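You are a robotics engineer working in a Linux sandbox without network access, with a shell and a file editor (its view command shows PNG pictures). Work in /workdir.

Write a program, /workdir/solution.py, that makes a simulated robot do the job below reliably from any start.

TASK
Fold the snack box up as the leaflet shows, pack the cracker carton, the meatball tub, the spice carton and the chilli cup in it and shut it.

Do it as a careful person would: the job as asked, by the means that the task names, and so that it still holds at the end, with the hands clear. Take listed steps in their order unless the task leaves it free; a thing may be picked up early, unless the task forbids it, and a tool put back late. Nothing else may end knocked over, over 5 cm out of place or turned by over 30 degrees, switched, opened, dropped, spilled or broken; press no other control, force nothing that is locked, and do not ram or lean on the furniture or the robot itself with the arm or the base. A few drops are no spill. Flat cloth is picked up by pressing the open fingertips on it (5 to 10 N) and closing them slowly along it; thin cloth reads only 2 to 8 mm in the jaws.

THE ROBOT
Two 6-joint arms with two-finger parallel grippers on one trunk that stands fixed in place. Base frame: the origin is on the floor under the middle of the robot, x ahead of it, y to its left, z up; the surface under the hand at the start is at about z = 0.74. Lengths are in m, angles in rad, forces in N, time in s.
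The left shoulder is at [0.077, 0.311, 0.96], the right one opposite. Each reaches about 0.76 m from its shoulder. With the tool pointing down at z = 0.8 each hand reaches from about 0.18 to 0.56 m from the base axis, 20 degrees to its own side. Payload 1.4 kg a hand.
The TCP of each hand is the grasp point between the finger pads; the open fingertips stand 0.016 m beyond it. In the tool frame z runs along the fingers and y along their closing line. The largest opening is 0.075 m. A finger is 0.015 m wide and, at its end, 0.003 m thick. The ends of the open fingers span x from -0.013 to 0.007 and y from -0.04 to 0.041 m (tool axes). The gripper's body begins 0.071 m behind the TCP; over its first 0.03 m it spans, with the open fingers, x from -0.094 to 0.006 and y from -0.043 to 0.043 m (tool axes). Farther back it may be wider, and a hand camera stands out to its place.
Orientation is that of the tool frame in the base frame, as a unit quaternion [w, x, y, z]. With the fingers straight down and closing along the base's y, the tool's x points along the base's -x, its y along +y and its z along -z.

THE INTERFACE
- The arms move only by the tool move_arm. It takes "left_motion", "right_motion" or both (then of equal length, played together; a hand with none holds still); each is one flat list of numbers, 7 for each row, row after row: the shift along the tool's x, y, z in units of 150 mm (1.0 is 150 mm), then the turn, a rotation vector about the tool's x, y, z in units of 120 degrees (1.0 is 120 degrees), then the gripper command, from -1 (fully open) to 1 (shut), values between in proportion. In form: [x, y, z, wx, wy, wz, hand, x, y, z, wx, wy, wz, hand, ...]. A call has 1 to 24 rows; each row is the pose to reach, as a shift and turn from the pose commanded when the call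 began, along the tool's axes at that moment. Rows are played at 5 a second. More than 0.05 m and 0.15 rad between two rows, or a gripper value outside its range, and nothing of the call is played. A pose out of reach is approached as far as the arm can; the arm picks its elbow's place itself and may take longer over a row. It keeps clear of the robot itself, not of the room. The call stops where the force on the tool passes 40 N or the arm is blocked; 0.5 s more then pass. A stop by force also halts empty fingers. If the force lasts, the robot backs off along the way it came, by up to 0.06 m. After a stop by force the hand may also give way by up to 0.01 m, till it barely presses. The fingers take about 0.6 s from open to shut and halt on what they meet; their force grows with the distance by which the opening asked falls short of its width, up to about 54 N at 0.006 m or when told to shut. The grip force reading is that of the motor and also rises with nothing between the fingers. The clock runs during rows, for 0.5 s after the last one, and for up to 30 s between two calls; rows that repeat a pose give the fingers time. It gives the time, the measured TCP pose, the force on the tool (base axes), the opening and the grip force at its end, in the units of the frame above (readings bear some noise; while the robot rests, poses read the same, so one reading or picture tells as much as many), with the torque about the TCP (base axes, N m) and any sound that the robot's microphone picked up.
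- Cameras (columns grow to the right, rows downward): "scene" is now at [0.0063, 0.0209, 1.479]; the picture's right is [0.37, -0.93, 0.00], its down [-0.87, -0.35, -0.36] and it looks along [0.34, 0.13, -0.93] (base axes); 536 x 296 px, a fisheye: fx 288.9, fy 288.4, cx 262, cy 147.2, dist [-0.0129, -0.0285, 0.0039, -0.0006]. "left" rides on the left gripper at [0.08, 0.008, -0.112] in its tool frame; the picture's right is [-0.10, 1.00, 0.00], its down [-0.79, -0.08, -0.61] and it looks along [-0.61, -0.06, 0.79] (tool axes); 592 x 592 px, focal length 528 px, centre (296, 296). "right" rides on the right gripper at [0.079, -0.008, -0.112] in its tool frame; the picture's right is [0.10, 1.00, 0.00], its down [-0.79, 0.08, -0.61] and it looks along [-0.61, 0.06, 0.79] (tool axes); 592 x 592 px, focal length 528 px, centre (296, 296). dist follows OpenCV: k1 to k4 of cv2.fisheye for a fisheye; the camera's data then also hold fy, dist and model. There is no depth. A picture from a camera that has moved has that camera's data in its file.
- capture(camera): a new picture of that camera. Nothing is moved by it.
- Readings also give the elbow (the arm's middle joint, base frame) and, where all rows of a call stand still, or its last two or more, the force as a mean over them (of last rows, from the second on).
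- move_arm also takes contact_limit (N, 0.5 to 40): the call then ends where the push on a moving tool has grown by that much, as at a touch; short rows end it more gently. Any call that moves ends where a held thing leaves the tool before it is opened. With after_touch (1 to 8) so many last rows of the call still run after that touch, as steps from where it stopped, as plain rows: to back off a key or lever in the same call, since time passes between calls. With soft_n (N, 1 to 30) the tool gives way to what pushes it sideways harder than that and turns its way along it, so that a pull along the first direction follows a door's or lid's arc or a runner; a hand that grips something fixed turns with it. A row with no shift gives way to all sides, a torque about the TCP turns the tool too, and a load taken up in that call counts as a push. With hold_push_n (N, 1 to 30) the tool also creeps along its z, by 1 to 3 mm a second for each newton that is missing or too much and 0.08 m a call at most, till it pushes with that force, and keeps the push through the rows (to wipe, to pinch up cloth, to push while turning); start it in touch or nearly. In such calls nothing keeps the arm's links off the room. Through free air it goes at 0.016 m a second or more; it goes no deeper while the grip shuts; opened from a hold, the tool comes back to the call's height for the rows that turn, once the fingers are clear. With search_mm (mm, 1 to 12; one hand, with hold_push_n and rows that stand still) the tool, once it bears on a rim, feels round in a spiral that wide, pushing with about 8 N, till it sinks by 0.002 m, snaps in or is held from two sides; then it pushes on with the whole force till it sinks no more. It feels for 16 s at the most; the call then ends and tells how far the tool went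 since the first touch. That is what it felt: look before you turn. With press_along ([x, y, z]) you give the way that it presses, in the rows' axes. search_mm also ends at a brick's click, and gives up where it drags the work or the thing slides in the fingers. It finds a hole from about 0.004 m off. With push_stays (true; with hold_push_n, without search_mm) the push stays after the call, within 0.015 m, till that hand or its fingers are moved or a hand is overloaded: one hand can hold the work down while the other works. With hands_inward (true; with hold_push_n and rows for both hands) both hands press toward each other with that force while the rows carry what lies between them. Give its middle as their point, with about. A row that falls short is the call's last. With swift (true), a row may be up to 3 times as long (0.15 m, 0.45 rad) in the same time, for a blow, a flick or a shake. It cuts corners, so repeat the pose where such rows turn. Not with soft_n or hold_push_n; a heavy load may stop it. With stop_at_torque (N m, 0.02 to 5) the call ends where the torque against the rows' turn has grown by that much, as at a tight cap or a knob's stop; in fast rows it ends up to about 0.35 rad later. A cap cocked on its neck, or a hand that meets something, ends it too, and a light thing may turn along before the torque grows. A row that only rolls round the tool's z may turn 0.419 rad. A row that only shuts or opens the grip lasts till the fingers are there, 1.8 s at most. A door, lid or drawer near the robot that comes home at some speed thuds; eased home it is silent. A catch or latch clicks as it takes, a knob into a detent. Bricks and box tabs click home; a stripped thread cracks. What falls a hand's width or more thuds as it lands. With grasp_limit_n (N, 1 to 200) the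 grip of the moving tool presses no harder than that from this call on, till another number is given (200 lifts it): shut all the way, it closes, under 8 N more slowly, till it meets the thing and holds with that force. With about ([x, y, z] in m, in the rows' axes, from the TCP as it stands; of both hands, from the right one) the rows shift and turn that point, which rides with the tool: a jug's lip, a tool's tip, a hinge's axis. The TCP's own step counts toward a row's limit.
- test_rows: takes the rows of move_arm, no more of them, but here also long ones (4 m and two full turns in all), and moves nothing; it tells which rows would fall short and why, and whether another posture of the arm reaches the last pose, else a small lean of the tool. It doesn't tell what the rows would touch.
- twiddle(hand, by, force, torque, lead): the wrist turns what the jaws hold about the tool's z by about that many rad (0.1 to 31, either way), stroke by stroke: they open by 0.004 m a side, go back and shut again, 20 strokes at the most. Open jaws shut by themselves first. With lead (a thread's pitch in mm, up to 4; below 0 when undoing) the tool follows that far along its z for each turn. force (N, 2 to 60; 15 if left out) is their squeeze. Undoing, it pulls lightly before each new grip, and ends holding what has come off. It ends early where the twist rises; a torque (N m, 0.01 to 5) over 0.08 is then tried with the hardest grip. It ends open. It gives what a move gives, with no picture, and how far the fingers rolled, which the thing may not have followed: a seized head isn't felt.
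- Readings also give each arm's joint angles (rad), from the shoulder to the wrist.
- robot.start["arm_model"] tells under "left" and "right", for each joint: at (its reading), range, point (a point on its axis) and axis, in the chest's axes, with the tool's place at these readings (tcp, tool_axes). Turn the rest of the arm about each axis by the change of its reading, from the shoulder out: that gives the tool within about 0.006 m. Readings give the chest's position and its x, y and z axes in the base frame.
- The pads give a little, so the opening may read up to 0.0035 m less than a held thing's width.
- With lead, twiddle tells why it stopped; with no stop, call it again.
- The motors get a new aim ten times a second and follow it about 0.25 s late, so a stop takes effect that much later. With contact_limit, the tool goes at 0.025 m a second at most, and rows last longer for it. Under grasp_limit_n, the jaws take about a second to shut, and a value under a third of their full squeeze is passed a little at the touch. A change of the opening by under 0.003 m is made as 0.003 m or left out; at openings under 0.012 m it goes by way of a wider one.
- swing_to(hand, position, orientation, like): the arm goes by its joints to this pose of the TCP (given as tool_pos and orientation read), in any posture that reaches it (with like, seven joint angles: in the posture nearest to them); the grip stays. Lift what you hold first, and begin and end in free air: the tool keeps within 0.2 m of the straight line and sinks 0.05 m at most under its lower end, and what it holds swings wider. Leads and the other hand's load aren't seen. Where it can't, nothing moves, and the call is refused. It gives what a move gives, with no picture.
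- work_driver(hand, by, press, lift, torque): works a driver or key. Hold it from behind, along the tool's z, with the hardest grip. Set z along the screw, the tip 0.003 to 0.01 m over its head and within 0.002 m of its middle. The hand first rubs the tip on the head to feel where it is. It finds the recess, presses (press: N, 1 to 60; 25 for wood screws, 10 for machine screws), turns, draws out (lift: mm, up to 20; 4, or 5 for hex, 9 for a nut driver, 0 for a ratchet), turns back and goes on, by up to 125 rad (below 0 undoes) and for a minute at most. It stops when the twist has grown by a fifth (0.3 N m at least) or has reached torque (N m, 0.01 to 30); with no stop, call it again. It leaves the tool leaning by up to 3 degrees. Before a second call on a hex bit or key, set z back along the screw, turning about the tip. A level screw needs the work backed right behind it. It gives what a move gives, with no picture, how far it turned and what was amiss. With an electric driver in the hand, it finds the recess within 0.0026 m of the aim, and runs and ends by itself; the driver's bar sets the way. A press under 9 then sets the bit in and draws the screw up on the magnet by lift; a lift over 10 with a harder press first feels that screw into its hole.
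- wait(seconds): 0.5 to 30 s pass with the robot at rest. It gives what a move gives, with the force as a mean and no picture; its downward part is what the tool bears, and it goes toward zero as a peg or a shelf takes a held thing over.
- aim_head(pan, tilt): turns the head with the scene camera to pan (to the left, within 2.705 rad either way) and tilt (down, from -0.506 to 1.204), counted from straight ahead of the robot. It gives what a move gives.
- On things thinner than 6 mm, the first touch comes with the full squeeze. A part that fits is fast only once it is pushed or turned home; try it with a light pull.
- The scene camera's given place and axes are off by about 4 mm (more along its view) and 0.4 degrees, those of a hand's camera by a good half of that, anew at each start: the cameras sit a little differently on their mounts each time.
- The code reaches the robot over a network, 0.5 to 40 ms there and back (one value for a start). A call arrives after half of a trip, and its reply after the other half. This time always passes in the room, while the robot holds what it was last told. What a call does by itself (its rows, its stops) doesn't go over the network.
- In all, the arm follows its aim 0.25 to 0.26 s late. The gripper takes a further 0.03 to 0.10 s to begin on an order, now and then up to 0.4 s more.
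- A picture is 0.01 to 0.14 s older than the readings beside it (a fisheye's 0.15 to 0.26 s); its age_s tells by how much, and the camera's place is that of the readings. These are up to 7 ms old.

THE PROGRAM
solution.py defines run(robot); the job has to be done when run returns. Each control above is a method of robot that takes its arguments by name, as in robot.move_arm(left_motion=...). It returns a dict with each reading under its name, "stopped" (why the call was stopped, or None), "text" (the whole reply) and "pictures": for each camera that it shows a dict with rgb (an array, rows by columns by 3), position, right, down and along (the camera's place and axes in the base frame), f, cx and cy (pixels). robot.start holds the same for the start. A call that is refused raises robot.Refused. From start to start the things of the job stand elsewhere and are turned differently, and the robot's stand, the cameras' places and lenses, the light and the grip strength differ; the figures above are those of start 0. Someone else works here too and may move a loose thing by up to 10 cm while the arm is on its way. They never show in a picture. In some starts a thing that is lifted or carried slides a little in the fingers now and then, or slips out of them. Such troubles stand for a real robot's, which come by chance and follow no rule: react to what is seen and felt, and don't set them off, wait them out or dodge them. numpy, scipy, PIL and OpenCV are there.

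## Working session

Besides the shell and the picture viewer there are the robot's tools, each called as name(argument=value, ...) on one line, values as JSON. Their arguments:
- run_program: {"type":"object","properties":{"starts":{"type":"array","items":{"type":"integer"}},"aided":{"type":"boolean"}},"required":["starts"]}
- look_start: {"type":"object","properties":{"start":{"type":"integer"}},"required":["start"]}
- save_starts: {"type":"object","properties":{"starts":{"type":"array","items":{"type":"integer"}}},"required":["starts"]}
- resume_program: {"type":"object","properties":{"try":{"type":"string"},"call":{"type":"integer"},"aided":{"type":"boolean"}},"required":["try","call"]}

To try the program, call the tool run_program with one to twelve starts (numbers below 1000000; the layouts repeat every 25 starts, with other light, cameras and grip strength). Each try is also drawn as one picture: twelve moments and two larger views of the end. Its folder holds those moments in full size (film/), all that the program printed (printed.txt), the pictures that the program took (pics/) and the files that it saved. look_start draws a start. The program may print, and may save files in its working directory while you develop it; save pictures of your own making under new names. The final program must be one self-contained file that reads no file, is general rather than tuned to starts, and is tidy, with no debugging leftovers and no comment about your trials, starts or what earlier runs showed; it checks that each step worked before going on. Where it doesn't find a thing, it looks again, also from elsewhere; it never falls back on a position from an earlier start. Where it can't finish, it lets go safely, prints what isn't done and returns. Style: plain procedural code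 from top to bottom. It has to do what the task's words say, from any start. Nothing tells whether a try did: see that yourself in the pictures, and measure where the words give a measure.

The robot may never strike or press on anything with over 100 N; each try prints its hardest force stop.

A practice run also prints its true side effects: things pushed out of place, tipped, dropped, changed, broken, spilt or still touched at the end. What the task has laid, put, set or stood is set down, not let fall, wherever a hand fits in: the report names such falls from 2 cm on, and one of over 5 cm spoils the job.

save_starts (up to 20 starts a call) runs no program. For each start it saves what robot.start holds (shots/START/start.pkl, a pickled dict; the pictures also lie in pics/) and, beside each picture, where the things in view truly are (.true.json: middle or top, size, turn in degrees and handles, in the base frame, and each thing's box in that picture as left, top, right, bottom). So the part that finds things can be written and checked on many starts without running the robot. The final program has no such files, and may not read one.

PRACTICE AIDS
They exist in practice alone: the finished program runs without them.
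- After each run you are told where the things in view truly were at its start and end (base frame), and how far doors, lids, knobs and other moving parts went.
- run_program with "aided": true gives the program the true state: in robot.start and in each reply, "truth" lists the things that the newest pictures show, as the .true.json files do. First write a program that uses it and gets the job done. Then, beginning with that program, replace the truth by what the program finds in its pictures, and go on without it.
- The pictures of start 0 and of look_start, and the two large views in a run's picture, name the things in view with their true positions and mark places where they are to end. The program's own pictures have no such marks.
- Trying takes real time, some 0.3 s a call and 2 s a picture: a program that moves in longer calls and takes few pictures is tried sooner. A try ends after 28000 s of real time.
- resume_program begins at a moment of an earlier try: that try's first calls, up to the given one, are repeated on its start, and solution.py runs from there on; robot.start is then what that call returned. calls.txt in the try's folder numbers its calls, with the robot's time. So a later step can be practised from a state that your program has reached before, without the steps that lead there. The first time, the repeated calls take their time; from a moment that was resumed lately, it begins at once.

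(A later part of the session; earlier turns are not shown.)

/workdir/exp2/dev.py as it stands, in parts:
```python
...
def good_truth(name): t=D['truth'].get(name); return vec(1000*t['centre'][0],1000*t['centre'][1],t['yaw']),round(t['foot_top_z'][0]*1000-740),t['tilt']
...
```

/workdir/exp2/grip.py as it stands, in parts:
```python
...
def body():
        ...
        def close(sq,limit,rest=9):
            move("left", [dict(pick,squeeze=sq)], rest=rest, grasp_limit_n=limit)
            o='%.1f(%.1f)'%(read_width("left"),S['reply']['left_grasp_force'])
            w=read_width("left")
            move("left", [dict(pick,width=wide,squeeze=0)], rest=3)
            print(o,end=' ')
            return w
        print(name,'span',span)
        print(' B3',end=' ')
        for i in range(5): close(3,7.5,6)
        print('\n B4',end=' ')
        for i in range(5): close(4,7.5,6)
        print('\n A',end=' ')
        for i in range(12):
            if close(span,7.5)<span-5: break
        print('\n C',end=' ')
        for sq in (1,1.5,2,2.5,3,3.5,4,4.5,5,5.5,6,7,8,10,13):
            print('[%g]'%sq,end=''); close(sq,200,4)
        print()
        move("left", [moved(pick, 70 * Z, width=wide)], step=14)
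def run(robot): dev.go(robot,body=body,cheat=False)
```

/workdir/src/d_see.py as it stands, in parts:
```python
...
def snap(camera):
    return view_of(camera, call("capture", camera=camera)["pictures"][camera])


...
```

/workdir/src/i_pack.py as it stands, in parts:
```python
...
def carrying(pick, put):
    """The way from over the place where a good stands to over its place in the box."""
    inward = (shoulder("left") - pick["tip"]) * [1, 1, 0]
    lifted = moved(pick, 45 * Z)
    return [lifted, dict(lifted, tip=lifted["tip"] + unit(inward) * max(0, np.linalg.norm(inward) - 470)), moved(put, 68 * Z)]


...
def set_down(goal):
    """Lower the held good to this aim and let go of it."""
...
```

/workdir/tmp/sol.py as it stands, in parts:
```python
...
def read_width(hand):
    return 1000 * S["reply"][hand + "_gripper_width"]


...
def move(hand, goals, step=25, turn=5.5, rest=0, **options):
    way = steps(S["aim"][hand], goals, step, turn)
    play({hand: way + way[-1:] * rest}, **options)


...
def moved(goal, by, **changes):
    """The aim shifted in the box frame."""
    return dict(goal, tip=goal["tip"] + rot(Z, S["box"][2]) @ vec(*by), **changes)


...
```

run_program(starts=[60,35,36,28], aided=true)

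```text
start 60: the program ran to its end; ended at 680 s after 389 calls; force stops 0; side effects: snack spice broken; snack crackers broken; picture: runs/114_start60/film.png
truly, at the start (base frame, m): snack box middle [0.435, -0.17, 0.741], turned 175.0 degrees; cracker carton middle [0.682, 0.206, 0.761], turned -81.0 degrees; meatball tub middle [0.47, 0.232, 0.762], turned -81.0 degrees; spice carton middle [0.598, 0.253, 0.76], turned -81.0 degrees; chilli cup middle [0.547, 0.168, 0.761], turned -81.0 degrees; snack box right front ear middle [0.329, -0.053, 0.741], turned to -0.0 degrees (shut 90.0, open 0.0); snack box right side middle [0.319, -0.16, 0.741], turned to 0.0 degrees (shut 90.0, open 0.0); snack box front wall middle [0.444, -0.065, 0.741], turned to -0.0 degrees (shut 90.0, open 0.0); snack box wall top middle [0.447, -0.037, 0.741], turned to -0.0 degrees (shut 90.0, open 0.0); snack box inner wall middle [0.449, -0.009, 0.741], turned to 0.0 degrees (shut 90.0, open 0.0); snack box right back ear middle [0.309, -0.265, 0.741], turned to 0.0 degrees (shut 90.0, open 0.0); snack box back wall middle [0.425, -0.276, 0.741], turned to -0.0 degrees (shut 90.0, open 0.0); snack box left front ear middle [0.56, -0.074, 0.741], turned to -0.0 degrees (shut 90.0, open 0.0); snack box right lid wing middle [0.31, -0.37, 0.741], turned to 0.0 degrees (shut 90.0, open 0.0); snack box left side middle [0.55, -0.181, 0.741], turned to 0.0 degrees (shut 90.0, open 0.0); snack box lid middle [0.415, -0.377, 0.741], turned to 0.0 degrees (shut 90.0, open 0.0)
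truly, at the end (base frame, m): snack box middle [0.435, -0.17, 0.741], turned 175.0 degrees; cracker carton middle [0.695, 0.213, 0.761], turned -80.0 degrees; snack box inside top [0.434, -0.172, 0.743], turned 175.0 degrees; meatball tub middle [0.477, 0.235, 0.762], turned -88.0 degrees; spice carton middle [0.606, 0.253, 0.76], turned -81.0 degrees; chilli cup middle [0.559, 0.186, 0.761], turned -69.0 degrees; goods board middle [0.575, 0.213, 0.746], turned -81.0 degrees; snack box inner wall middle [0.449, -0.009, 0.741], turned to 0.0 degrees (shut 90.0, open 0.0); snack box wall top middle [0.447, -0.037, 0.741], turned to -0.0 degrees (shut 90.0, open 0.0); snack box left front ear middle [0.56, -0.074, 0.741], turned to -0.0 degrees (shut 90.0, open 0.0); snack box front wall middle [0.444, -0.065, 0.741], turned to -0.0 degrees (shut 90.0, open 0.0); snack box right front ear middle [0.329, -0.053, 0.741], turned to -0.0 degrees (shut 90.0, open 0.0); snack box lid flap middle [0.406, -0.473, 0.741], turned to 0.0 degrees (shut 90.0, open 0.0); snack box right lid wing middle [0.31, -0.37, 0.741], turned to 0.0 degrees (shut 90.0, open 0.0); snack box left side middle [0.55, -0.181, 0.741], turned to 0.0 degrees (shut 90.0, open 0.0); snack box lid middle [0.415, -0.377, 0.741], turned to 0.0 degrees (shut 90.0, open 0.0)
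truly, parts that move: snack box right front ear turns from 90 (shut) to 0 (open) degrees: -0 at the start, -0 to -0 on the way, -0 at the end; snack box right side turns from 90 (shut) to 0 (open) degrees: 0 at the start, 0 to 0 on the way, 0 at the end; snack box front wall turns from 90 (shut) to 0 (open) degrees: -0 at the start, -0 to -0 on the way, -0 at the end; snack box wall top turns from 90 (shut) to 0 (open) degrees: -0 at the start, -0 to -0 on the way, -0 at the end; snack box inner wall turns from 90 (shut) to 0 (open) degrees: 0 at the start, 0 to 0 on the way, 0 at the end; snack box right back ear turns from 90 (shut) to 0 (open) degrees: 0 at the start, 0 to 0 on the way, 0 at the end; snack box back wall turns from 90 (shut) to 0 (open) degrees: -0 at the start, -0 to -0 on the way, -0 at the end; snack box left front ear turns from 90 (shut) to 0 (open) degrees: -0 at the start, -0 to -0 on the way, -0 at the end

start 35: the program ran to its end; ended at 667 s after 366 calls; force stops 0; side effects: snack spice broken; snack crackers broken; picture: runs/114_start35/film.png
truly, at the start (base frame, m): snack box middle [0.435, -0.17, 0.741], turned 175.0 degrees; cracker carton middle [0.682, 0.206, 0.761], turned -81.0 degrees; meatball tub middle [0.47, 0.232, 0.762], turned -81.0 degrees; spice carton middle [0.598, 0.253, 0.76], turned -81.0 degrees; chilli cup middle [0.547, 0.168, 0.761], turned -81.0 degrees; snack box right front ear middle [0.329, -0.053, 0.741], turned to -0.0 degrees (shut 90.0, open 0.0); snack box right side middle [0.319, -0.159, 0.741], turned to 0.0 degrees (shut 90.0, open 0.0); snack box right back ear middle [0.309, -0.265, 0.741], turned to 0.0 degrees (shut 90.0, open 0.0); snack box front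 wall middle [0.444, -0.064, 0.741], turned to -0.0 degrees (shut 90.0, open 0.0); snack box wall top middle [0.447, -0.037, 0.741], turned to -0.0 degrees (shut 90.0, open 0.0); snack box inner wall middle [0.449, -0.009, 0.741], turned to 0.0 degrees (shut 90.0, open 0.0); snack box back wall middle [0.425, -0.276, 0.741], turned to -0.0 degrees (shut 90.0, open 0.0); snack box right lid wing middle [0.31, -0.37, 0.741], turned to 0.0 degrees (shut 90.0, open 0.0); snack box left front ear middle [0.56, -0.074, 0.741], turned to -0.0 degrees (shut 90.0, open 0.0); snack box left side middle [0.55, -0.181, 0.741], turned to 0.0 degrees (shut 90.0, open 0.0); snack box lid middle [0.416, -0.377, 0.741], turned to 0.0 degrees (shut 90.0, open 0.0)
truly, at the end (base frame, m): snack box middle [0.435, -0.17, 0.741], turned 175.0 degrees; cracker carton middle [0.695, 0.209, 0.761], turned -81.0 degrees; snack box inside top [0.434, -0.172, 0.743], turned 175.0 degrees; meatball tub middle [0.471, 0.232, 0.762], turned -71.0 degrees; spice carton middle [0.605, 0.252, 0.76], turned -81.0 degrees; chilli cup middle [0.546, 0.167, 0.761], turned -77.0 degrees; goods board middle [0.575, 0.214, 0.746], turned -81.0 degrees; snack box inner wall middle [0.449, -0.009, 0.741], turned to 0.0 degrees (shut 90.0, open 0.0); snack box wall top middle [0.447, -0.037, 0.741], turned to -0.0 degrees (shut 90.0, open 0.0); snack box left front ear middle [0.56, -0.074, 0.741], turned to -0.0 degrees (shut 90.0, open 0.0); snack box front wall middle [0.444, -0.064, 0.741], turned to -0.0 degrees (shut 90.0, open 0.0); snack box right front ear middle [0.329, -0.053, 0.741], turned to -0.0 degrees (shut 90.0, open 0.0); snack box lid flap middle [0.407, -0.473, 0.741], turned to 0.0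 degrees (shut 90.0, open 0.0); snack box left side middle [0.55, -0.181, 0.741], turned to 0.0 degrees (shut 90.0, open 0.0); snack box right lid wing middle [0.31, -0.37, 0.741], turned to 0.0 degrees (shut 90.0, open 0.0); snack box right side middle [0.319, -0.159, 0.741], turned to 0.0 degrees (shut 90.0, open 0.0)
truly, parts that move: snack box right front ear turns from 90 (shut) to 0 (open) degrees: -0 at the start, -0 to -0 on the way, -0 at the end; snack box right side turns from 90 (shut) to 0 (open) degrees: 0 at the start, 0 to 0 on the way, 0 at the end; snack box right back ear turns from 90 (shut) to 0 (open) degrees: 0 at the start, 0 to 0 on the way, 0 at the end; snack box front wall turns from 90 (shut) to 0 (open) degrees: -0 at the start, -0 to -0 on the way, -0 at the end; snack box wall top turns from 90 (shut) to 0 (open) degrees: -0 at the start, -0 to -0 on the way, -0 at the end; snack box inner wall turns from 90 (shut) to 0 (open) degrees: 0 at the start, 0 to 0 on the way, 0 at the end; snack box back wall turns from 90 (shut) to 0 (open) degrees: -0 at the start, -0 to -0 on the way, -0 at the end; snack box right lid wing turns from 90 (shut) to 0 (open) degrees: 0 at the start, 0 to 0 on the way, 0 at the end

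start 36: the program ran to its end; ended at 670 s after 369 calls; force stops 0; side effects: snack spice broken; snack crackers broken; picture: runs/114_start36/film.png
truly, at the start (base frame, m): snack box middle [0.398, -0.169, 0.741], turned 176.0 degrees; cracker carton middle [0.569, 0.106, 0.761], turned -114.0 degrees; snack box inside top [0.398, -0.171, 0.743], turned 176.0 degrees; meatball tub middle [0.406, 0.244, 0.762], turned -114.0 degrees; spice carton middle [0.525, 0.191, 0.76], turned -114.0 degrees; chilli cup middle [0.435, 0.149, 0.761], turned -114.0 degrees; snack box right front ear middle [0.29, -0.053, 0.741], turned to -0.0 degrees (shut 90.0, open 0.0); snack box front wall middle [0.406, -0.063, 0.741], turned to -0.0 degrees (shut 90.0, open 0.0); snack box right side middle [0.282, -0.16, 0.741], turned to 0.0 degrees (shut 90.0, open 0.0); snack box wall top middle [0.408, -0.035, 0.741], turned to -0.0 degrees (shut 90.0, open 0.0); snack box inner wall middle [0.41, -0.008, 0.741], turned to -0.0 degrees (shut 90.0, open 0.0); snack box right back ear middle [0.274, -0.266, 0.741], turned to 0.0 degrees (shut 90.0, open 0.0); snack box left front ear middle [0.521, -0.071, 0.741], turned to -0.0 degrees (shut 90.0, open 0.0); snack box back wall middle [0.39, -0.275, 0.741], turned to -0.0 degrees (shut 90.0, open 0.0); snack box left side middle [0.514, -0.178, 0.741], turned to 0.0 degrees (shut 90.0, open 0.0); snack box left back ear middle [0.505, -0.283, 0.741], turned to 0.0 degrees (shut 90.0, open 0.0)
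truly, at the end (base frame, m): snack box middle [0.398, -0.169, 0.741], turned 176.0 degrees; cracker carton middle [0.587, 0.099, 0.761], turned -114.0 degrees; snack box inside top [0.398, -0.171, 0.743], turned 176.0 degrees; meatball tub middle [0.405, 0.244, 0.762], turned -109.0 degrees; spice carton middle [0.545, 0.183, 0.76], turned -109.0 degrees; chilli cup middle [0.443, 0.147, 0.761], turned -113.0 degrees; goods board middle [0.483, 0.171, 0.746], turned -114.0 degrees; snack box inner wall middle [0.41, -0.008, 0.741], turned to -0.0 degrees (shut 90.0, open 0.0); snack box wall top middle [0.408, -0.035, 0.741], turned to -0.0 degrees (shut 90.0, open 0.0); snack box front wall middle [0.406, -0.063, 0.741], turned to -0.0 degrees (shut 90.0, open 0.0); snack box left front ear middle [0.521, -0.071, 0.741], turned to -0.0 degrees (shut 90.0, open 0.0); snack box right front ear middle [0.29, -0.053, 0.741], turned to -0.0 degrees (shut 90.0, open 0.0); snack box lid flap middle [0.375, -0.472, 0.741], turned to 0.0 degrees (shut 90.0, open 0.0); snack box right lid wing middle [0.276, -0.371, 0.741], turned to 0.0 degrees (shut 90.0, open 0.0); snack box left side middle [0.514, -0.178, 0.741], turned to 0.0 degrees (shut 90.0, open 0.0); snack box right side middle [0.282, -0.16, 0.741], turned to 0.0 degrees (shut 90.0, open 0.0)
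truly, parts that move: snack box right front ear turns from 90 (shut) to 0 (open) degrees: -0 at the start, -0 to -0 on the way, -0 at the end; snack box front wall turns from 90 (shut) to 0 (open) degrees: -0 at the start, -0 to -0 on the way, -0 at the end; snack box right side turns from 90 (shut) to 0 (open) degrees: 0 at the start, 0 to 0 on the way, 0 at the end; snack box wall top turns from 90 (shut) to 0 (open) degrees: -0 at the start, -0 to -0 on the way, -0 at the end; snack box inner wall turns from 90 (shut) to 0 (open) degrees: -0 at the start, -0 to -0 on the way, -0 at the end; snack box right back ear turns from 90 (shut) to 0 (open) degrees: 0 at the start, 0 to 0 on the way, 0 at the end; snack box left front ear turns from 90 (shut) to 0 (open) degrees: -0 at the start, -0 to -0 on the way, -0 at the end; snack box back wall turns from 90 (shut) to 0 (open) degrees: -0 at the start, -0 to -0 on the way, -0 at the end

start 28: the program ran to its end; ended at 646 s after 373 calls; force stops 0; side effects: snack spice broken; snack crackers broken; picture: runs/114_start28/film.png
truly, at the start (base frame, m): snack box middle [0.348, -0.163, 0.741], turned -177.0 degrees; cracker carton middle [0.586, 0.137, 0.761], turned -99.0 degrees; snack box inside top [0.349, -0.165, 0.743], turned -177.0 degrees; meatball tub middle [0.393, 0.229, 0.762], turned -99.0 degrees; spice carton middle [0.521, 0.208, 0.76], turned -99.0 degrees; chilli cup middle [0.445, 0.144, 0.761], turned -99.0 degrees; goods board middle [0.486, 0.178, 0.746], turned -99.0 degrees; snack box right side middle [0.232, -0.169, 0.741], turned to 0.0 degrees (shut 90.0, open 0.0); snack box inner wall middle [0.341, -0.002, 0.741], turned to -0.0 degrees (shut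 90.0, open 0.0); snack box front wall middle [0.343, -0.057, 0.741], turned to -0.0 degrees (shut 90.0, open 0.0); snack box right front ear middle [0.227, -0.062, 0.741], turned to -0.0 degrees (shut 90.0, open 0.0); snack box wall top middle [0.342, -0.029, 0.741], turned to -0.0 degrees (shut 90.0, open 0.0); snack box back wall middle [0.354, -0.269, 0.741], turned to -0.0 degrees (shut 90.0, open 0.0); snack box right back ear middle [0.238, -0.274, 0.741], turned to 0.0 degrees (shut 90.0, open 0.0); snack box left side middle [0.464, -0.158, 0.741], turned to 0.0 degrees (shut 90.0, open 0.0); snack box left front ear middle [0.459, -0.05, 0.741], turned to -0.0 degrees (shut 90.0, open 0.0)
truly, at the end (base frame, m): snack box middle [0.348, -0.163, 0.741], turned -177.0 degrees; cracker carton middle [0.604, 0.135, 0.761], turned -99.0 degrees; snack box inside top [0.349, -0.165, 0.743], turned -177.0 degrees; meatball tub middle [0.392, 0.23, 0.762], turned -102.0 degrees; spice carton middle [0.541, 0.205, 0.76], turned -99.0 degrees; chilli cup middle [0.472, 0.134, 0.761], turned -103.0 degrees; goods board middle [0.486, 0.178, 0.746], turned -99.0 degrees; snack box inner wall middle [0.341, -0.002, 0.741], turned to -0.0 degrees (shut 90.0, open 0.0); snack box left front ear middle [0.459, -0.05, 0.741], turned to -0.0 degrees (shut 90.0, open 0.0); snack box wall top middle [0.342, -0.029, 0.741], turned to -0.0 degrees (shut 90.0, open 0.0); snack box front wall middle [0.343, -0.057, 0.741], turned to -0.0 degrees (shut 90.0, open 0.0); snack box right front ear middle [0.227, -0.062, 0.741], turned to -0.0 degrees (shut 90.0, open 0.0); snack box left side middle [0.464, -0.158, 0.741], turned to 0.0 degrees (shut 90.0, open 0.0); snack box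 lid flap middle [0.363, -0.467, 0.741], turned to 0.0 degrees (shut 90.0, open 0.0); snack box right lid wing middle [0.253, -0.379, 0.741], turned to 0.0 degrees (shut 90.0, open 0.0); snack box lid middle [0.359, -0.37, 0.741], turned to 0.0 degrees (shut 90.0, open 0.0)
truly, parts that move: snack box right side turns from 90 (shut) to 0 (open) degrees: 0 at the start, 0 to 0 on the way, 0 at the end; snack box inner wall turns from 90 (shut) to 0 (open) degrees: -0 at the start, -0 to -0 on the way, -0 at the end; snack box front wall turns from 90 (shut) to 0 (open) degrees: -0 at the start, -0 to -0 on the way, -0 at the end; snack box right front ear turns from 90 (shut) to 0 (open) degrees: -0 at the start, -0 to -0 on the way, -0 at the end; snack box wall top turns from 90 (shut) to 0 (open) degrees: -0 at the start, -0 to -0 on the way, -0 at the end; snack box back wall turns from 90 (shut) to 0 (open) degrees: -0 at the start, -0 to -0 on the way, -0 at the end; snack box right back ear turns from 90 (shut) to 0 (open) degrees: 0 at the start, 0 to 0 on the way, 0 at the end; snack box left side turns from 90 (shut) to 0 (open) degrees: 0 at the start, 0 to 0 on the way, 0 at the end
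```

```bash
cd /workdir; for s in 60 35 36 28; do echo == $s; grep -v "cal \|survey\|sight" runs/114_start$s/log.txt | cut -c1-330; done
```

```text
== 60
cracker carton span 66
 B3 64.3(4.5) 64.3(5.4) 64.3(5.3) 
  >> 50  stopped in row 7 (left hand): the held thing left the tool; the commanded pose is now the measured one
63.5(5.0) 63.5(4.6) 
 B4 62.4(9.7) 63.5(4.4) 62.4(9.9) 63.5(4.4) 62.6(8.9) 
 A 62.6(9.4) 63.2(6.7) 62.4(9.6) 62.4(7.2) 62.1(7.2) 62.1(7.3) 62.1(7.8) 62.4(6.9) 62.1(8.7) 62.4(6.9) 62.4(6.8) 62.1(7.8) 
 C [1]65.1(0.0) [1.5]65.1(0.0) [2]64.0(0.9) [2.5]62.4(6.2) [3]
  >> 99  stopped in row 3 (left hand): the held thing left the tool; the commanded pose is now the measured one
62.4(7.1) [3.5]
  >> 104  stopped in row 4 (left hand): the held thing left the tool; the commanded pose is now the measured one
62.1(8.4) [4]
  >> 109  heard: crack

  >> 109  stopped in row 4 (left hand): the held thing left the tool; the commanded pose is now the measured one
61.8(0.0) [4.5]61.8(0.0) [5]60.8(0.0) [5.5]60.8(0.1) [6]59.7(0.0) [7]58.9(0.1) [8]57.8(0.1) [10]56.4(4.0) [13]
  >> 128  stopped in row 5 (left hand): the held thing left the tool; the commanded pose is now the measured one
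53.2(0.1) 
meatball tub span 56
 B3 54.8(22.2) 55.1(6.9) 55.1(6.8) 55.1(8.7) 54.8(8.3) 
 B4 54.8(6.6) 54.8(6.8) 55.1(7.1) 54.8(6.4) 54.8(10.2) 
 A 54.8(7.3) 54.8(8.8) 54.8(7.1) 54.8(9.8) 54.8(6.8) 54.8(6.5) 54.8(6.4) 54.8(6.6) 54.5(10.6) 54.8(7.5) 54.8(6.4) 54.8(6.8) 
 C [1]54.8(1.9) [1.5]54.8(0.1) [2]
  >> 188  stopped in row 5 (left hand): the held thing left the tool; the commanded pose is now the measured one
54.0(54.0) [2.5]54.5(15.0) [3]54.5(16.2) [3.5]54.3(21.7) [4]54.3(27.4) [4.5]54.0(32.2) [5]54.0(37.6) [5.5]54.0(34.6) [6]54.0(48.5) [7]54.0(54.6) [8]54.0(55.8) [10]54.0(44.8) [13]54.0(55.6) 
spice carton span 52
 B3 51.0(8.2) 51.0(9.5) 50.5(11.1) 51.3(4.8) 51.0(8.0) 
 B4 50.8(9.3) 51.0(7.7) 50.8(11.6) 51.0(10.1) 51.0(8.1) 
 A 50.8(8.0) 50.8(7.5) 51.0(7.4) 51.0(7.7) 51.0(9.8) 51.0(7.0) 50.8(10.0) 50.8(9.6) 50.8(9.9) 50.8(10.6) 50.5(11.3) 50.8(10.0) 
 C [1]51.6(4.8) [1.5]
  >> 270  stopped in row 4 (left hand): the held thing left the tool; the commanded pose is now the measured one
50.5(0.0) [2]50.5(0.1) [2.5]49.4(0.0) [3]49.4(0.0) [3.5]48.6(1.7) [4]48.3(3.8) [4.5]
  >> 285  heard: crack

  >> 285  stopped in row 4 (left hand): the held thing left the tool; the commanded pose is now the measured one
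47.8(0.0) [5]47.0(1.5) [5.5]45.9(10.1) [6]
  >> 294  stopped in row 4 (left hand): the held thing left the tool; the commanded pose is now the measured one
45.6(11.0) [7]45.6(11.6) [8]45.4(18.7) [10]44.8(34.3) [13]41.8(37.5) 
chilli cup span 44
 B3 43.2(7.0) 43.2(6.4) 43.2(6.8) 43.2(9.9) 43.2(6.9) 
 B4 43.2(7.4) 43.2(7.8) 42.9(6.7) 43.2(6.9) 43.2(10.2) 
 A 43.2(7.7) 42.9(10.0) 42.9(10.9) 43.2(6.6) 43.2(8.7) 42.9(10.2) 43.2(6.7) 43.2(7.3) 43.2(8.1) 43.2(7.1) 42.9(8.8) 43.2(7.5) 
 C [1]42.7(53.9) [1.5]42.7(55.9) [2]43.2(8.1) [2.5]42.9(15.7) [3]42.7(20.6) [3.5]42.7(26.8) [4]42.7(32.8) [4.5]42.1(32.0) [5]42.1(37.1) [5.5]42.1(33.7) [6]42.1(49.0) [7]41.8(55.8) [8]41.0(56.4) [10]39.7(56.6) [13]38.1(56.4) 
END 389 t=680 real 813s  box 435 -170 y-5 z0 t0
== 35
cracker carton span 66
 B3 64.0(6.8) 64.0(7.3) 64.0(7.4) 64.0(6.1) 64.0(6.2) 
 B4 64.0(6.1) 64.0(6.0) 64.0(5.9) 64.0(6.5) 64.0(6.5) 
 A 64.0(5.5) 64.0(5.3) 64.0(5.7) 64.0(5.9) 64.0(7.6) 64.0(7.4) 64.0(6.4) 64.0(6.1) 64.0(6.0) 64.0(6.0) 64.0(6.2) 64.0(7.7) 
 C [1]65.5(2.0) [1.5]64.0(6.7) [2]64.8(4.0) [2.5]64.4(5.1) [3]64.0(6.3) [3.5]63.7(9.2) [4]63.3(9.6) [4.5]62.6(10.4) [5]62.3(10.6) [5.5]61.6(10.7) [6]61.6(10.7) [7]60.5(11.7) [8]59.8(12.1) [10]
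  >> 115  heard: crack
58.1(13.4) [13]55.3(15.0) 
meatball tub span 56
 B3 55.3(7.4) 55.6(7.6) 55.3(10.3) 55.6(7.3) 55.6(7.6) 
 B4 55.6(7.1) 55.3(7.0) 55.3(6.8) 55.3(7.4) 55.3(8.7) 
 A 55.3(7.2) 55.3(6.6) 55.3(7.1) 55.3(6.9) 54.9(11.2) 54.9(7.1) 54.9(6.9) 54.6(10.0) 54.9(6.5) 54.9(7.3) 54.9(6.2) 54.6(10.7) 
 C [1]54.9(1.8) [1.5]54.9(4.8) [2]54.9(5.6) [2.5]54.6(6.4) [3]54.6(10.3) [3.5]54.6(11.2) [4]54.6(15.7) [4.5]54.2(21.9) [5]54.2(22.2) [5.5]54.2(27.5) [6]54.2(32.6) [7]54.2(33.3) [8]53.9(44.4) [10]53.9(56.3) [13]53.9(56.7) 
spice carton span 52
 B3 50.8(11.0) 50.8(10.7) 50.8(11.0) 51.1(11.0) 51.1(11.1) 
 B4 50.8(10.9) 51.1(9.7) 51.1(7.4) 51.1(10.3) 51.1(7.7) 
 A 51.1(9.7) 51.1(9.9) 51.1(7.1) 51.1(10.0) 51.1(10.8) 51.1(7.8) 51.1(7.6) 51.1(7.6) 51.1(7.9) 51.1(7.6) 51.1(9.7) 51.1(11.0) 
 C [1]51.4(4.0) [1.5]51.4(4.6) [2]51.1(7.8) [2.5]51.1(10.2) [3]50.8(11.0) [3.5]50.8(15.0) [4]50.8(16.3) [4.5]50.4(20.3) [5]50.0(24.9) [5.5]50.0(26.5) [6]49.3(28.9) [7]49.0(30.3) [8]47.9(28.3) [10]
  >> 277  heard: crack
46.2(35.6) [13]43.7(31.1) 
chilli cup span 44
 B3 43.0(7.3) 43.0(10.3) 43.4(7.7) 43.4(7.4) 43.0(9.8) 
 B4 43.4(7.3) 43.4(7.1) 43.0(6.7) 43.4(7.0) 43.4(10.8) 
 A 43.4(12.0) 43.0(9.8) 43.4(7.1) 43.0(9.7) 43.4(7.2) 43.0(10.3) 43.0(11.2) 43.4(7.1) 43.0(6.6) 43.0(10.7) 43.0(6.6) 43.0(11.0) 
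 C [1]
  >> 333  stopped in row 4 (left hand): the held thing left the tool; the commanded pose is now the measured one
42.7(53.0) [1.5]43.4(4.4) [2]43.4(7.7) [2.5]43.0(10.2) [3]43.0(11.2) [3.5]43.0(15.5) [4]42.7(21.5) [4.5]42.7(22.0) [5]42.7(27.6) [5.5]42.7(33.7) [6]42.7(33.8) [7]42.7(44.5) [8]42.7(55.6) [10]42.7(50.2) [13]42.7(56.0) 
END 366 t=667 real 789s  box 435 -170 y-5 z0 t0
== 36
cracker carton span 66
 B3 64.0(6.3) 64.0(5.6) 64.0(6.0) 64.0(6.0) 64.0(6.1) 
 B4 64.2(5.9) 64.0(5.5) 64.0(6.1) 64.2(6.0) 64.0(5.9) 
 A 64.0(5.4) 64.0(5.9) 64.0(6.2) 64.0(5.8) 64.0(5.8) 64.2(5.7) 64.2(5.7) 64.0(5.9) 64.2(5.9) 64.2(6.2) 64.2(5.3) 64.0(6.0) 
 C [1]65.3(1.5) [1.5]63.7(7.1) [2]64.5(3.7) [2.5]
  >> 95  stopped in row 5 (left hand): the held thing left the tool; the commanded pose is now the measured one
63.7(8.4) [3]63.7(7.2) [3.5]
  >> 102  heard: crack

  >> 102  stopped in row 5 (left hand): the held thing left the tool; the commanded pose is now the measured one
62.4(0.1) [4]61.9(0.0) [4.5]61.9(0.1) [5]61.1(0.1) [5.5]61.1(0.1) [6]60.1(0.0) [7]59.0(0.0) [8]58.0(0.5) [10]56.7(4.4) [13]55.1(14.1) 
meatball tub span 56
 B3 55.1(6.1) 55.1(6.9) 55.1(10.7) 55.1(7.2) 55.1(7.4) 
 B4 55.1(7.6) 55.1(7.3) 55.1(7.4) 54.9(11.0) 54.9(11.7) 
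 A 55.1(7.9) 54.9(11.9) 54.9(10.7) 54.9(11.3) 54.9(11.9) 54.9(7.3) 54.9(7.6) 54.9(7.1) 54.9(7.5) 54.6(11.0) 55.1(7.1) 54.9(7.1) 
 C [1]55.1(1.5) [1.5]54.9(4.9) [2]54.9(5.5) [2.5]54.6(12.4) [3]54.6(12.0) [3.5]54.6(12.0) [4]54.6(17.6) [4.5]54.6(23.9) [5]54.3(24.0) [5.5]54.3(29.8) [6]54.3(29.4) [7]54.1(35.9) [8]54.1(46.7) [10]54.1(59.2) [13]54.1(60.0) 
spice carton span 52
 B3 51.2(7.5) 50.7(10.3) 50.7(11.1) 51.0(7.4) 50.7(10.1) 
 B4 51.0(8.3) 51.0(7.6) 50.7(10.9) 51.0(7.6) 50.7(10.7) 
 A 51.0(7.5) 51.0(8.3) 51.0(7.7) 50.7(10.6) 50.7(8.3) 50.7(8.3) 50.4(11.7) 50.7(8.7) 50.7(8.1) 50.7(7.7) 50.7(8.3) 50.7(7.7) 
 C [1]51.2(2.7) [1.5]51.2(5.5) [2]51.2(5.9) [2.5]50.7(9.2) [3]50.7(11.6) [3.5]50.4(12.1) [4]50.2(16.1) [4.5]50.2(17.3) [5]49.7(21.5) [5.5]49.7(22.6) [6]49.1(21.6) [7]48.1(24.5) [8]47.1(25.8) [10]
  >> 283  heard: crack
45.2(28.8) [13]43.2(30.0) 
chilli cup span 44
 B3 42.9(7.1) 43.2(7.8) 43.2(11.5) 42.9(11.9) 43.2(8.0) 
 B4 43.2(7.8) 43.2(10.2) 43.2(7.5) 43.2(7.3) 43.2(7.8) 
 A 43.2(7.5) 42.9(7.2) 43.2(7.5) 43.2(7.1) 43.2(7.5) 43.2(11.4) 43.2(7.6) 42.9(7.4) 43.2(7.6) 43.2(10.7) 43.4(7.8) 43.2(10.9) 
 C [1]43.7(2.4) [1.5]43.4(5.0) [2]43.2(7.9) [2.5]43.2(10.9) [3]42.9(11.9) [3.5]42.9(17.8) [4]42.9(22.9) [4.5]42.9(23.6) [5]42.9(28.9) [5.5]42.9(35.6) [6]42.6(35.8) [7]42.6(36.2) [8]42.6(53.4) [10]42.6(53.4) [13]42.6(59.7) 
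END 369 t=670 real 772s  box 398 -169 y-4 z0 t0
== 28
cracker carton span 66
 B3 64.2(5.5) 64.2(5.2) 64.2(5.6) 64.2(5.1) 64.2(5.8) 
 B4 64.2(5.5) 64.2(5.4) 64.4(5.1) 64.4(5.0) 64.2(5.4) 
 A 64.2(5.4) 64.2(5.7) 64.2(5.4) 64.2(5.8) 64.2(5.7) 64.2(5.6) 64.2(5.2) 64.4(5.0) 64.2(5.7) 64.2(5.6) 64.2(5.6) 64.2(5.6) 
 C [1]65.4(2.0) [1.5]
  >> 89  stopped in row 3 (left hand): the held thing left the tool; the commanded pose is now the measured one
64.2(6.5) [2]64.8(3.9) [2.5]
  >> 96  heard: crack

  >> 96  stopped in row 4 (left hand): the held thing left the tool; the commanded pose is now the measured one
63.6(0.1) [3]62.8(0.2) [3.5]62.8(0.0) [4]61.6(0.0) [4.5]61.6(0.0) [5]60.8(0.1) [5.5]60.6(0.1) [6]59.6(0.0) [7]58.8(1.7) [8]58.4(2.9) [10]57.6(7.4) [13]54.6(14.4) 
meatball tub span 56
 B3 55.2(7.7) 54.8(10.3) 54.8(10.0) 54.8(9.7) 55.0(10.6) 
 B4 54.8(7.4) 55.0(11.3) 55.2(10.5) 55.2(10.4) 55.2(10.7) 
 A 55.2(7.3) 54.8(10.1) 55.2(9.5) 55.0(10.6) 55.0(9.6) 55.2(10.6) 55.2(9.9) 55.2(9.3) 54.8(10.3) 55.0(10.0) 55.0(10.4) 54.8(9.0) 
 C [1]55.4(2.8) [1.5]55.2(3.5) [2]54.4(49.8) [2.5]54.8(7.6) [3]54.8(9.8) [3.5]54.8(14.2) [4]54.8(19.4) [4.5]54.4(24.2) [5]54.4(28.4) [5.5]54.4(29.2) [6]54.4(30.3) [7]54.4(39.6) [8]54.4(49.5) [10]54.4(44.1) [13]54.4(50.0) 
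spice carton span 52
 B3 51.2(7.0) 51.2(9.6) 51.0(9.7) 51.0(10.0) 51.0(9.4) 
 B4 50.8(10.9) 51.0(10.1) 50.8(11.3) 51.0(10.2) 51.0(9.5) 
 A 51.2(9.4) 50.8(10.8) 50.8(10.4) 50.8(11.0) 51.0(9.6) 51.0(9.6) 51.0(10.9) 51.0(10.5) 50.8(11.4) 51.0(9.6) 50.8(11.2) 51.0(10.7) 
 C [1]51.6(3.3) [1.5]
  >> 257  heard: crack

  >> 257  stopped in row 5 (left hand): the held thing left the tool; the commanded pose is now the measured one
50.8(0.1) [2]50.0(0.1) [2.5]50.0(0.1) [3]49.0(0.0) [3.5]48.8(0.0) [4]47.8(0.4) [4.5]47.8(0.3) [5]47.6(3.3) [5.5]
  >> 276  stopped in row 5 (left hand): the held thing left the tool; the commanded pose is now the measured one
46.8(0.0) [6]45.8(0.2) [7]44.8(0.2) [8]44.4(3.4) [10]43.8(11.0) [13]42.8(28.6) 
chilli cup span 44
 B3 42.8(9.5) 42.8(9.2) 42.8(9.9) 42.8(10.3) 42.8(10.0) 
 B4 42.6(10.3) 42.8(10.4) 42.8(9.7) 42.8(9.9) 42.8(10.0) 
 A 42.6(9.0) 42.6(10.5) 42.4(10.2) 42.2(10.1) 42.4(4.6) 42.8(6.3) 42.0(11.0) 42.8(10.1) 42.6(8.2) 42.8(10.5) 42.8(10.6) 42.6(10.4) 
 C [1]43.0(1.9) [1.5]42.8(3.8) [2]42.8(5.7) [2.5]42.4(6.2) [3]42.4(13.1) [3.5]42.2(15.0) [4]39.6(10.2) [4.5]39.6(0.0) [5]38.6(0.2) [5.5]38.6(0.1) [6]37.6(0.0) [7]36.6(0.1) [8]35.6(0.0) [10]33.6(0.0) [13]30.6(0.1) 
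END 373 t=646 real 793s  box 348 -163 y3 z0 t0
```

```bash
cd /workdir && python3 - <<'EOF'
s=open('exp2/grip.py').read()
i=s.index("        print(' B3'"); j=s.index('        move("left", [moved(pick, 70')
s=s[:i]+'''        for limit in (3,4,5,6):
            print(' A%g'%limit,end=' ')
            for i in range(14 if 'crack' in name else 4): close(span,limit)
            print()
        held=dict(pick,squeeze=span)
        move("left", [held], rest=9, grasp_limit_n=4)
        print(' lift %.1f(%.1f)'%(read_width("left"),S['reply']['left_grasp_force']),end=' ')
        way=carrying(held,dict(put,squeeze=span))
        try:
            move("left", way, step=20, rest=2, persist=0); snap("left"); print('%.1f(%.1f)'%(read_width("left"),S['reply']['left_grasp_force']),g.good_truth(name),end=' ')
            move("left", way[1::-1]+[moved(held,12*Z)], step=20, rest=2, persist=0); snap("left"); print('%.1f(%.1f)'%(read_width("left"),S['reply']['left_grasp_force']),g.good_truth(name))
            set_down(held)
        except Trouble as e: print(e)
'''+s[j:]
open('exp2/grip.py','w').write(s)
EOF
```

```text
(no output)
```

run_program(starts=[60,53,62], aided=true)

```text
start 60: the program ran to its end; ended at 663 s after 318 calls; force stops 0; side effects: none; picture: runs/115_start60/film.png
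truly, at the start (base frame, m): snack box middle [0.435, -0.17, 0.741], turned 175.0 degrees; cracker carton middle [0.682, 0.206, 0.761], turned -81.0 degrees; meatball tub middle [0.47, 0.232, 0.762], turned -81.0 degrees; spice carton middle [0.598, 0.253, 0.76], turned -81.0 degrees; chilli cup middle [0.547, 0.168, 0.761], turned -81.0 degrees; snack box right front ear middle [0.329, -0.053, 0.741], turned to -0.0 degrees (shut 90.0, open 0.0); snack box right side middle [0.319, -0.16, 0.741], turned to 0.0 degrees (shut 90.0, open 0.0); snack box front wall middle [0.444, -0.065, 0.741], turned to -0.0 degrees (shut 90.0, open 0.0); snack box wall top middle [0.447, -0.037, 0.741], turned to -0.0 degrees (shut 90.0, open 0.0); snack box inner wall middle [0.449, -0.009, 0.741], turned to 0.0 degrees (shut 90.0, open 0.0); snack box right back ear middle [0.309, -0.265, 0.741], turned to 0.0 degrees (shut 90.0, open 0.0); snack box back wall middle [0.425, -0.276, 0.741], turned to -0.0 degrees (shut 90.0, open 0.0); snack box left front ear middle [0.56, -0.074, 0.741], turned to -0.0 degrees (shut 90.0, open 0.0); snack box right lid wing middle [0.31, -0.37, 0.741], turned to 0.0 degrees (shut 90.0, open 0.0); snack box left side middle [0.55, -0.181, 0.741], turned to 0.0 degrees (shut 90.0, open 0.0); snack box lid middle [0.415, -0.377, 0.741], turned to 0.0 degrees (shut 90.0, open 0.0)
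truly, at the end (base frame, m): snack box middle [0.435, -0.17, 0.741], turned 175.0 degrees; cracker carton middle [0.699, 0.21, 0.761], turned -81.0 degrees; snack box inside top [0.434, -0.172, 0.743], turned 175.0 degrees; meatball tub middle [0.47, 0.233, 0.762], turned -86.0 degrees; spice carton middle [0.6, 0.254, 0.76], turned -80.0 degrees; chilli cup middle [0.547, 0.167, 0.761], turned -78.0 degrees; goods board middle [0.575, 0.213, 0.746], turned -81.0 degrees; snack box inner wall middle [0.449, -0.009, 0.741], turned to 0.0 degrees (shut 90.0, open 0.0); snack box wall top middle [0.447, -0.037, 0.741], turned to -0.0 degrees (shut 90.0, open 0.0); snack box left front ear middle [0.56, -0.074, 0.741], turned to -0.0 degrees (shut 90.0, open 0.0); snack box front wall middle [0.444, -0.065, 0.741], turned to -0.0 degrees (shut 90.0, open 0.0); snack box right front ear middle [0.329, -0.053, 0.741], turned to -0.0 degrees (shut 90.0, open 0.0); snack box lid flap middle [0.406, -0.473, 0.741], turned to 0.0 degrees (shut 90.0, open 0.0); snack box right lid wing middle [0.31, -0.37, 0.741], turned to 0.0 degrees (shut 90.0, open 0.0); snack box left side middle [0.55, -0.181, 0.741], turned to 0.0 degrees (shut 90.0, open 0.0); snack box lid middle [0.415, -0.377, 0.741], turned to 0.0 degrees (shut 90.0, open 0.0)
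truly, parts that move: snack box right front ear turns from 90 (shut) to 0 (open) degrees: -0 at the start, -0 to -0 on the way, -0 at the end; snack box right side turns from 90 (shut) to 0 (open) degrees: 0 at the start, 0 to 0 on the way, 0 at the end; snack box front wall turns from 90 (shut) to 0 (open) degrees: -0 at the start, -0 to -0 on the way, -0 at the end; snack box wall top turns from 90 (shut) to 0 (open) degrees: -0 at the start, -0 to -0 on the way, -0 at the end; snack box inner wall turns from 90 (shut) to 0 (open) degrees: 0 at the start, 0 to 0 on the way, 0 at the end; snack box right back ear turns from 90 (shut) to 0 (open) degrees: 0 at the start, 0 to 0 on the way, 0 at the end; snack box back wall turns from 90 (shut) to 0 (open) degrees: -0 at the start, -0 to -0 on the way, -0 at the end; snack box left front ear turns from 90 (shut) to 0 (open) degrees: -0 at the start, -0 to -0 on the way, -0 at the end

start 53: the program ran to its end; ended at 398 s after 191 calls; force stops 0; side effects: none; picture: runs/115_start53/film.png
truly, at the start (base frame, m): snack box middle [0.348, -0.163, 0.741], turned -177.0 degrees; cracker carton middle [0.586, 0.137, 0.761], turned -99.0 degrees; snack box inside top [0.348, -0.165, 0.743], turned -177.0 degrees; meatball tub middle [0.393, 0.229, 0.762], turned -99.0 degrees; spice carton middle [0.521, 0.208, 0.76], turned -99.0 degrees; chilli cup middle [0.445, 0.144, 0.761], turned -99.0 degrees; snack box front wall middle [0.343, -0.057, 0.741], turned to -0.0 degrees (shut 90.0, open 0.0); snack box right side middle [0.232, -0.169, 0.741], turned to 0.0 degrees (shut 90.0, open 0.0); snack box wall top middle [0.342, -0.029, 0.741], turned to -0.0 degrees (shut 90.0, open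 0.0); snack box right front ear middle [0.227, -0.062, 0.741], turned to -0.0 degrees (shut 90.0, open 0.0); snack box inner wall middle [0.341, -0.002, 0.741], turned to -0.0 degrees (shut 90.0, open 0.0); snack box back wall middle [0.354, -0.269, 0.741], turned to -0.0 degrees (shut 90.0, open 0.0); snack box left side middle [0.464, -0.158, 0.741], turned to 0.0 degrees (shut 90.0, open 0.0); snack box left front ear middle [0.459, -0.05, 0.741], turned to -0.0 degrees (shut 90.0, open 0.0); snack box right back ear middle [0.238, -0.275, 0.741], turned to 0.0 degrees (shut 90.0, open 0.0); snack box left back ear middle [0.469, -0.263, 0.741], turned to 0.0 degrees (shut 90.0, open 0.0)
truly, at the end (base frame, m): snack box middle [0.348, -0.163, 0.741], turned -177.0 degrees; cracker carton middle [0.574, 0.188, 0.761], turned -100.0 degrees; snack box inside top [0.348, -0.165, 0.743], turned -177.0 degrees; meatball tub middle [0.39, 0.231, 0.762], turned -100.0 degrees; spice carton middle [0.522, 0.207, 0.76], turned -98.0 degrees; chilli cup middle [0.443, 0.145, 0.761], turned -102.0 degrees; goods board middle [0.486, 0.178, 0.746], turned -99.0 degrees; snack box inner wall middle [0.341, -0.002, 0.741], turned to -0.0 degrees (shut 90.0, open 0.0); snack box left front ear middle [0.459, -0.05, 0.741], turned to -0.0 degrees (shut 90.0, open 0.0); snack box wall top middle [0.342, -0.029, 0.741], turned to -0.0 degrees (shut 90.0, open 0.0); snack box front wall middle [0.343, -0.057, 0.741], turned to -0.0 degrees (shut 90.0, open 0.0); snack box right front ear middle [0.227, -0.062, 0.741], turned to -0.0 degrees (shut 90.0, open 0.0); snack box left side middle [0.464, -0.158, 0.741], turned to 0.0 degrees (shut 90.0, open 0.0); snack box lid flap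 middle [0.363, -0.467, 0.741], turned to 0.0 degrees (shut 90.0, open 0.0); snack box right lid wing middle [0.253, -0.379, 0.741], turned to 0.0 degrees (shut 90.0, open 0.0); snack box lid middle [0.358, -0.37, 0.741], turned to 0.0 degrees (shut 90.0, open 0.0)
truly, parts that move: snack box front wall turns from 90 (shut) to 0 (open) degrees: -0 at the start, -0 to -0 on the way, -0 at the end; snack box right side turns from 90 (shut) to 0 (open) degrees: 0 at the start, 0 to 0 on the way, 0 at the end; snack box wall top turns from 90 (shut) to 0 (open) degrees: -0 at the start, -0 to -0 on the way, -0 at the end; snack box right front ear turns from 90 (shut) to 0 (open) degrees: -0 at the start, -0 to -0 on the way, -0 at the end; snack box inner wall turns from 90 (shut) to 0 (open) degrees: -0 at the start, -0 to -0 on the way, -0 at the end; snack box back wall turns from 90 (shut) to 0 (open) degrees: -0 at the start, -0 to -0 on the way, -0 at the end; snack box left side turns from 90 (shut) to 0 (open) degrees: 0 at the start, 0 to 0 on the way, 0 at the end; snack box left front ear turns from 90 (shut) to 0 (open) degrees: -0 at the start, -0 to -0 on the way, -0 at the end

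start 62: the program ran to its end; ended at 667 s after 320 calls; force stops 0; side effects: snack crackers broken; picture: runs/115_start62/film.png
truly, at the start (base frame, m): snack box middle [0.384, -0.107, 0.741], turned 177.0 degrees; cracker carton middle [0.383, 0.253, 0.761], turned 102.0 degrees; snack box inside top [0.384, -0.109, 0.743], turned 177.0 degrees; meatball tub middle [0.596, 0.238, 0.762], turned 102.0 degrees; spice carton middle [0.469, 0.211, 0.76], turned 102.0 degrees; chilli cup middle [0.517, 0.298, 0.761], turned 102.0 degrees; snack box right side middle [0.268, -0.101, 0.741], turned to 0.0 degrees (shut 90.0, open 0.0); snack box front wall middle [0.39, -0.001, 0.741], turned to -0.0 degrees (shut 90.0, open 0.0); snack box right front ear middle [0.274, 0.006, 0.741], turned to -0.0 degrees (shut 90.0, open 0.0); snack box wall top middle [0.392, 0.027, 0.741], turned to -0.0 degrees (shut 90.0, open 0.0); snack box back wall middle [0.379, -0.213, 0.741], turned to -0.0 degrees (shut 90.0, open 0.0); snack box right back ear middle [0.263, -0.207, 0.741], turned to 0.0 degrees (shut 90.0, open 0.0); snack box inner wall middle [0.393, 0.054, 0.741], turned to 0.0 degrees (shut 90.0, open 0.0); snack box left side middle [0.5, -0.113, 0.741], turned to 0.0 degrees (shut 90.0, open 0.0); goods board middle [0.491, 0.251, 0.746], turned 102.0 degrees; snack box left front ear middle [0.506, -0.006, 0.741], turned to -0.0 degrees (shut 90.0, open 0.0)
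truly, at the end (base frame, m): snack box middle [0.384, -0.107, 0.741], turned 177.0 degrees; cracker carton middle [0.384, 0.243, 0.761], turned 101.0 degrees; snack box inside top [0.384, -0.109, 0.743], turned 177.0 degrees; meatball tub middle [0.596, 0.236, 0.762], turned 108.0 degrees; spice carton middle [0.47, 0.208, 0.76], turned 101.0 degrees; chilli cup middle [0.515, 0.295, 0.761], turned 106.0 degrees; goods board middle [0.491, 0.251, 0.746], turned 102.0 degrees; snack box inner wall middle [0.393, 0.054, 0.741], turned to 0.0 degrees (shut 90.0, open 0.0); snack box wall top middle [0.392, 0.027, 0.741], turned to -0.0 degrees (shut 90.0, open 0.0); snack box left front ear middle [0.506, -0.006, 0.741], turned to -0.0 degrees (shut 90.0, open 0.0); snack box front wall middle [0.39, -0.001, 0.741], turned to -0.0 degrees (shut 90.0, open 0.0); snack box lid flap middle [0.368, -0.411, 0.741], turned to 0.0 degrees (shut 90.0, open 0.0); snack box right lid wing middle [0.267, -0.312, 0.741], turned to 0.0 degrees (shut 90.0, open 0.0); snack box right front ear middle [0.274, 0.006, 0.741], turned to -0.0 degrees (shut 90.0, open 0.0); snack box lid middle [0.373, -0.314, 0.741], turned to 0.0 degrees (shut 90.0, open 0.0); snack box left side middle [0.5, -0.113, 0.741], turned to 0.0 degrees (shut 90.0, open 0.0)
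truly, parts that move: snack box right side turns from 90 (shut) to 0 (open) degrees: 0 at the start, 0 to 0 on the way, 0 at the end; snack box front wall turns from 90 (shut) to 0 (open) degrees: -0 at the start, -0 to -0 on the way, -0 at the end; snack box right front ear turns from 90 (shut) to 0 (open) degrees: -0 at the start, -0 to -0 on the way, -0 at the end; snack box wall top turns from 90 (shut) to 0 (open) degrees: -0 at the start, -0 to -0 on the way, -0 at the end; snack box back wall turns from 90 (shut) to 0 (open) degrees: -0 at the start, -0 to -0 on the way, -0 at the end; snack box right back ear turns from 90 (shut) to 0 (open) degrees: 0 at the start, 0 to 0 on the way, 0 at the end; snack box inner wall turns from 90 (shut) to 0 (open) degrees: 0 at the start, 0 to 0 on the way, 0 at the end; snack box left side turns from 90 (shut) to 0 (open) degrees: 0 at the start, 0 to 0 on the way, 0 at the end
```

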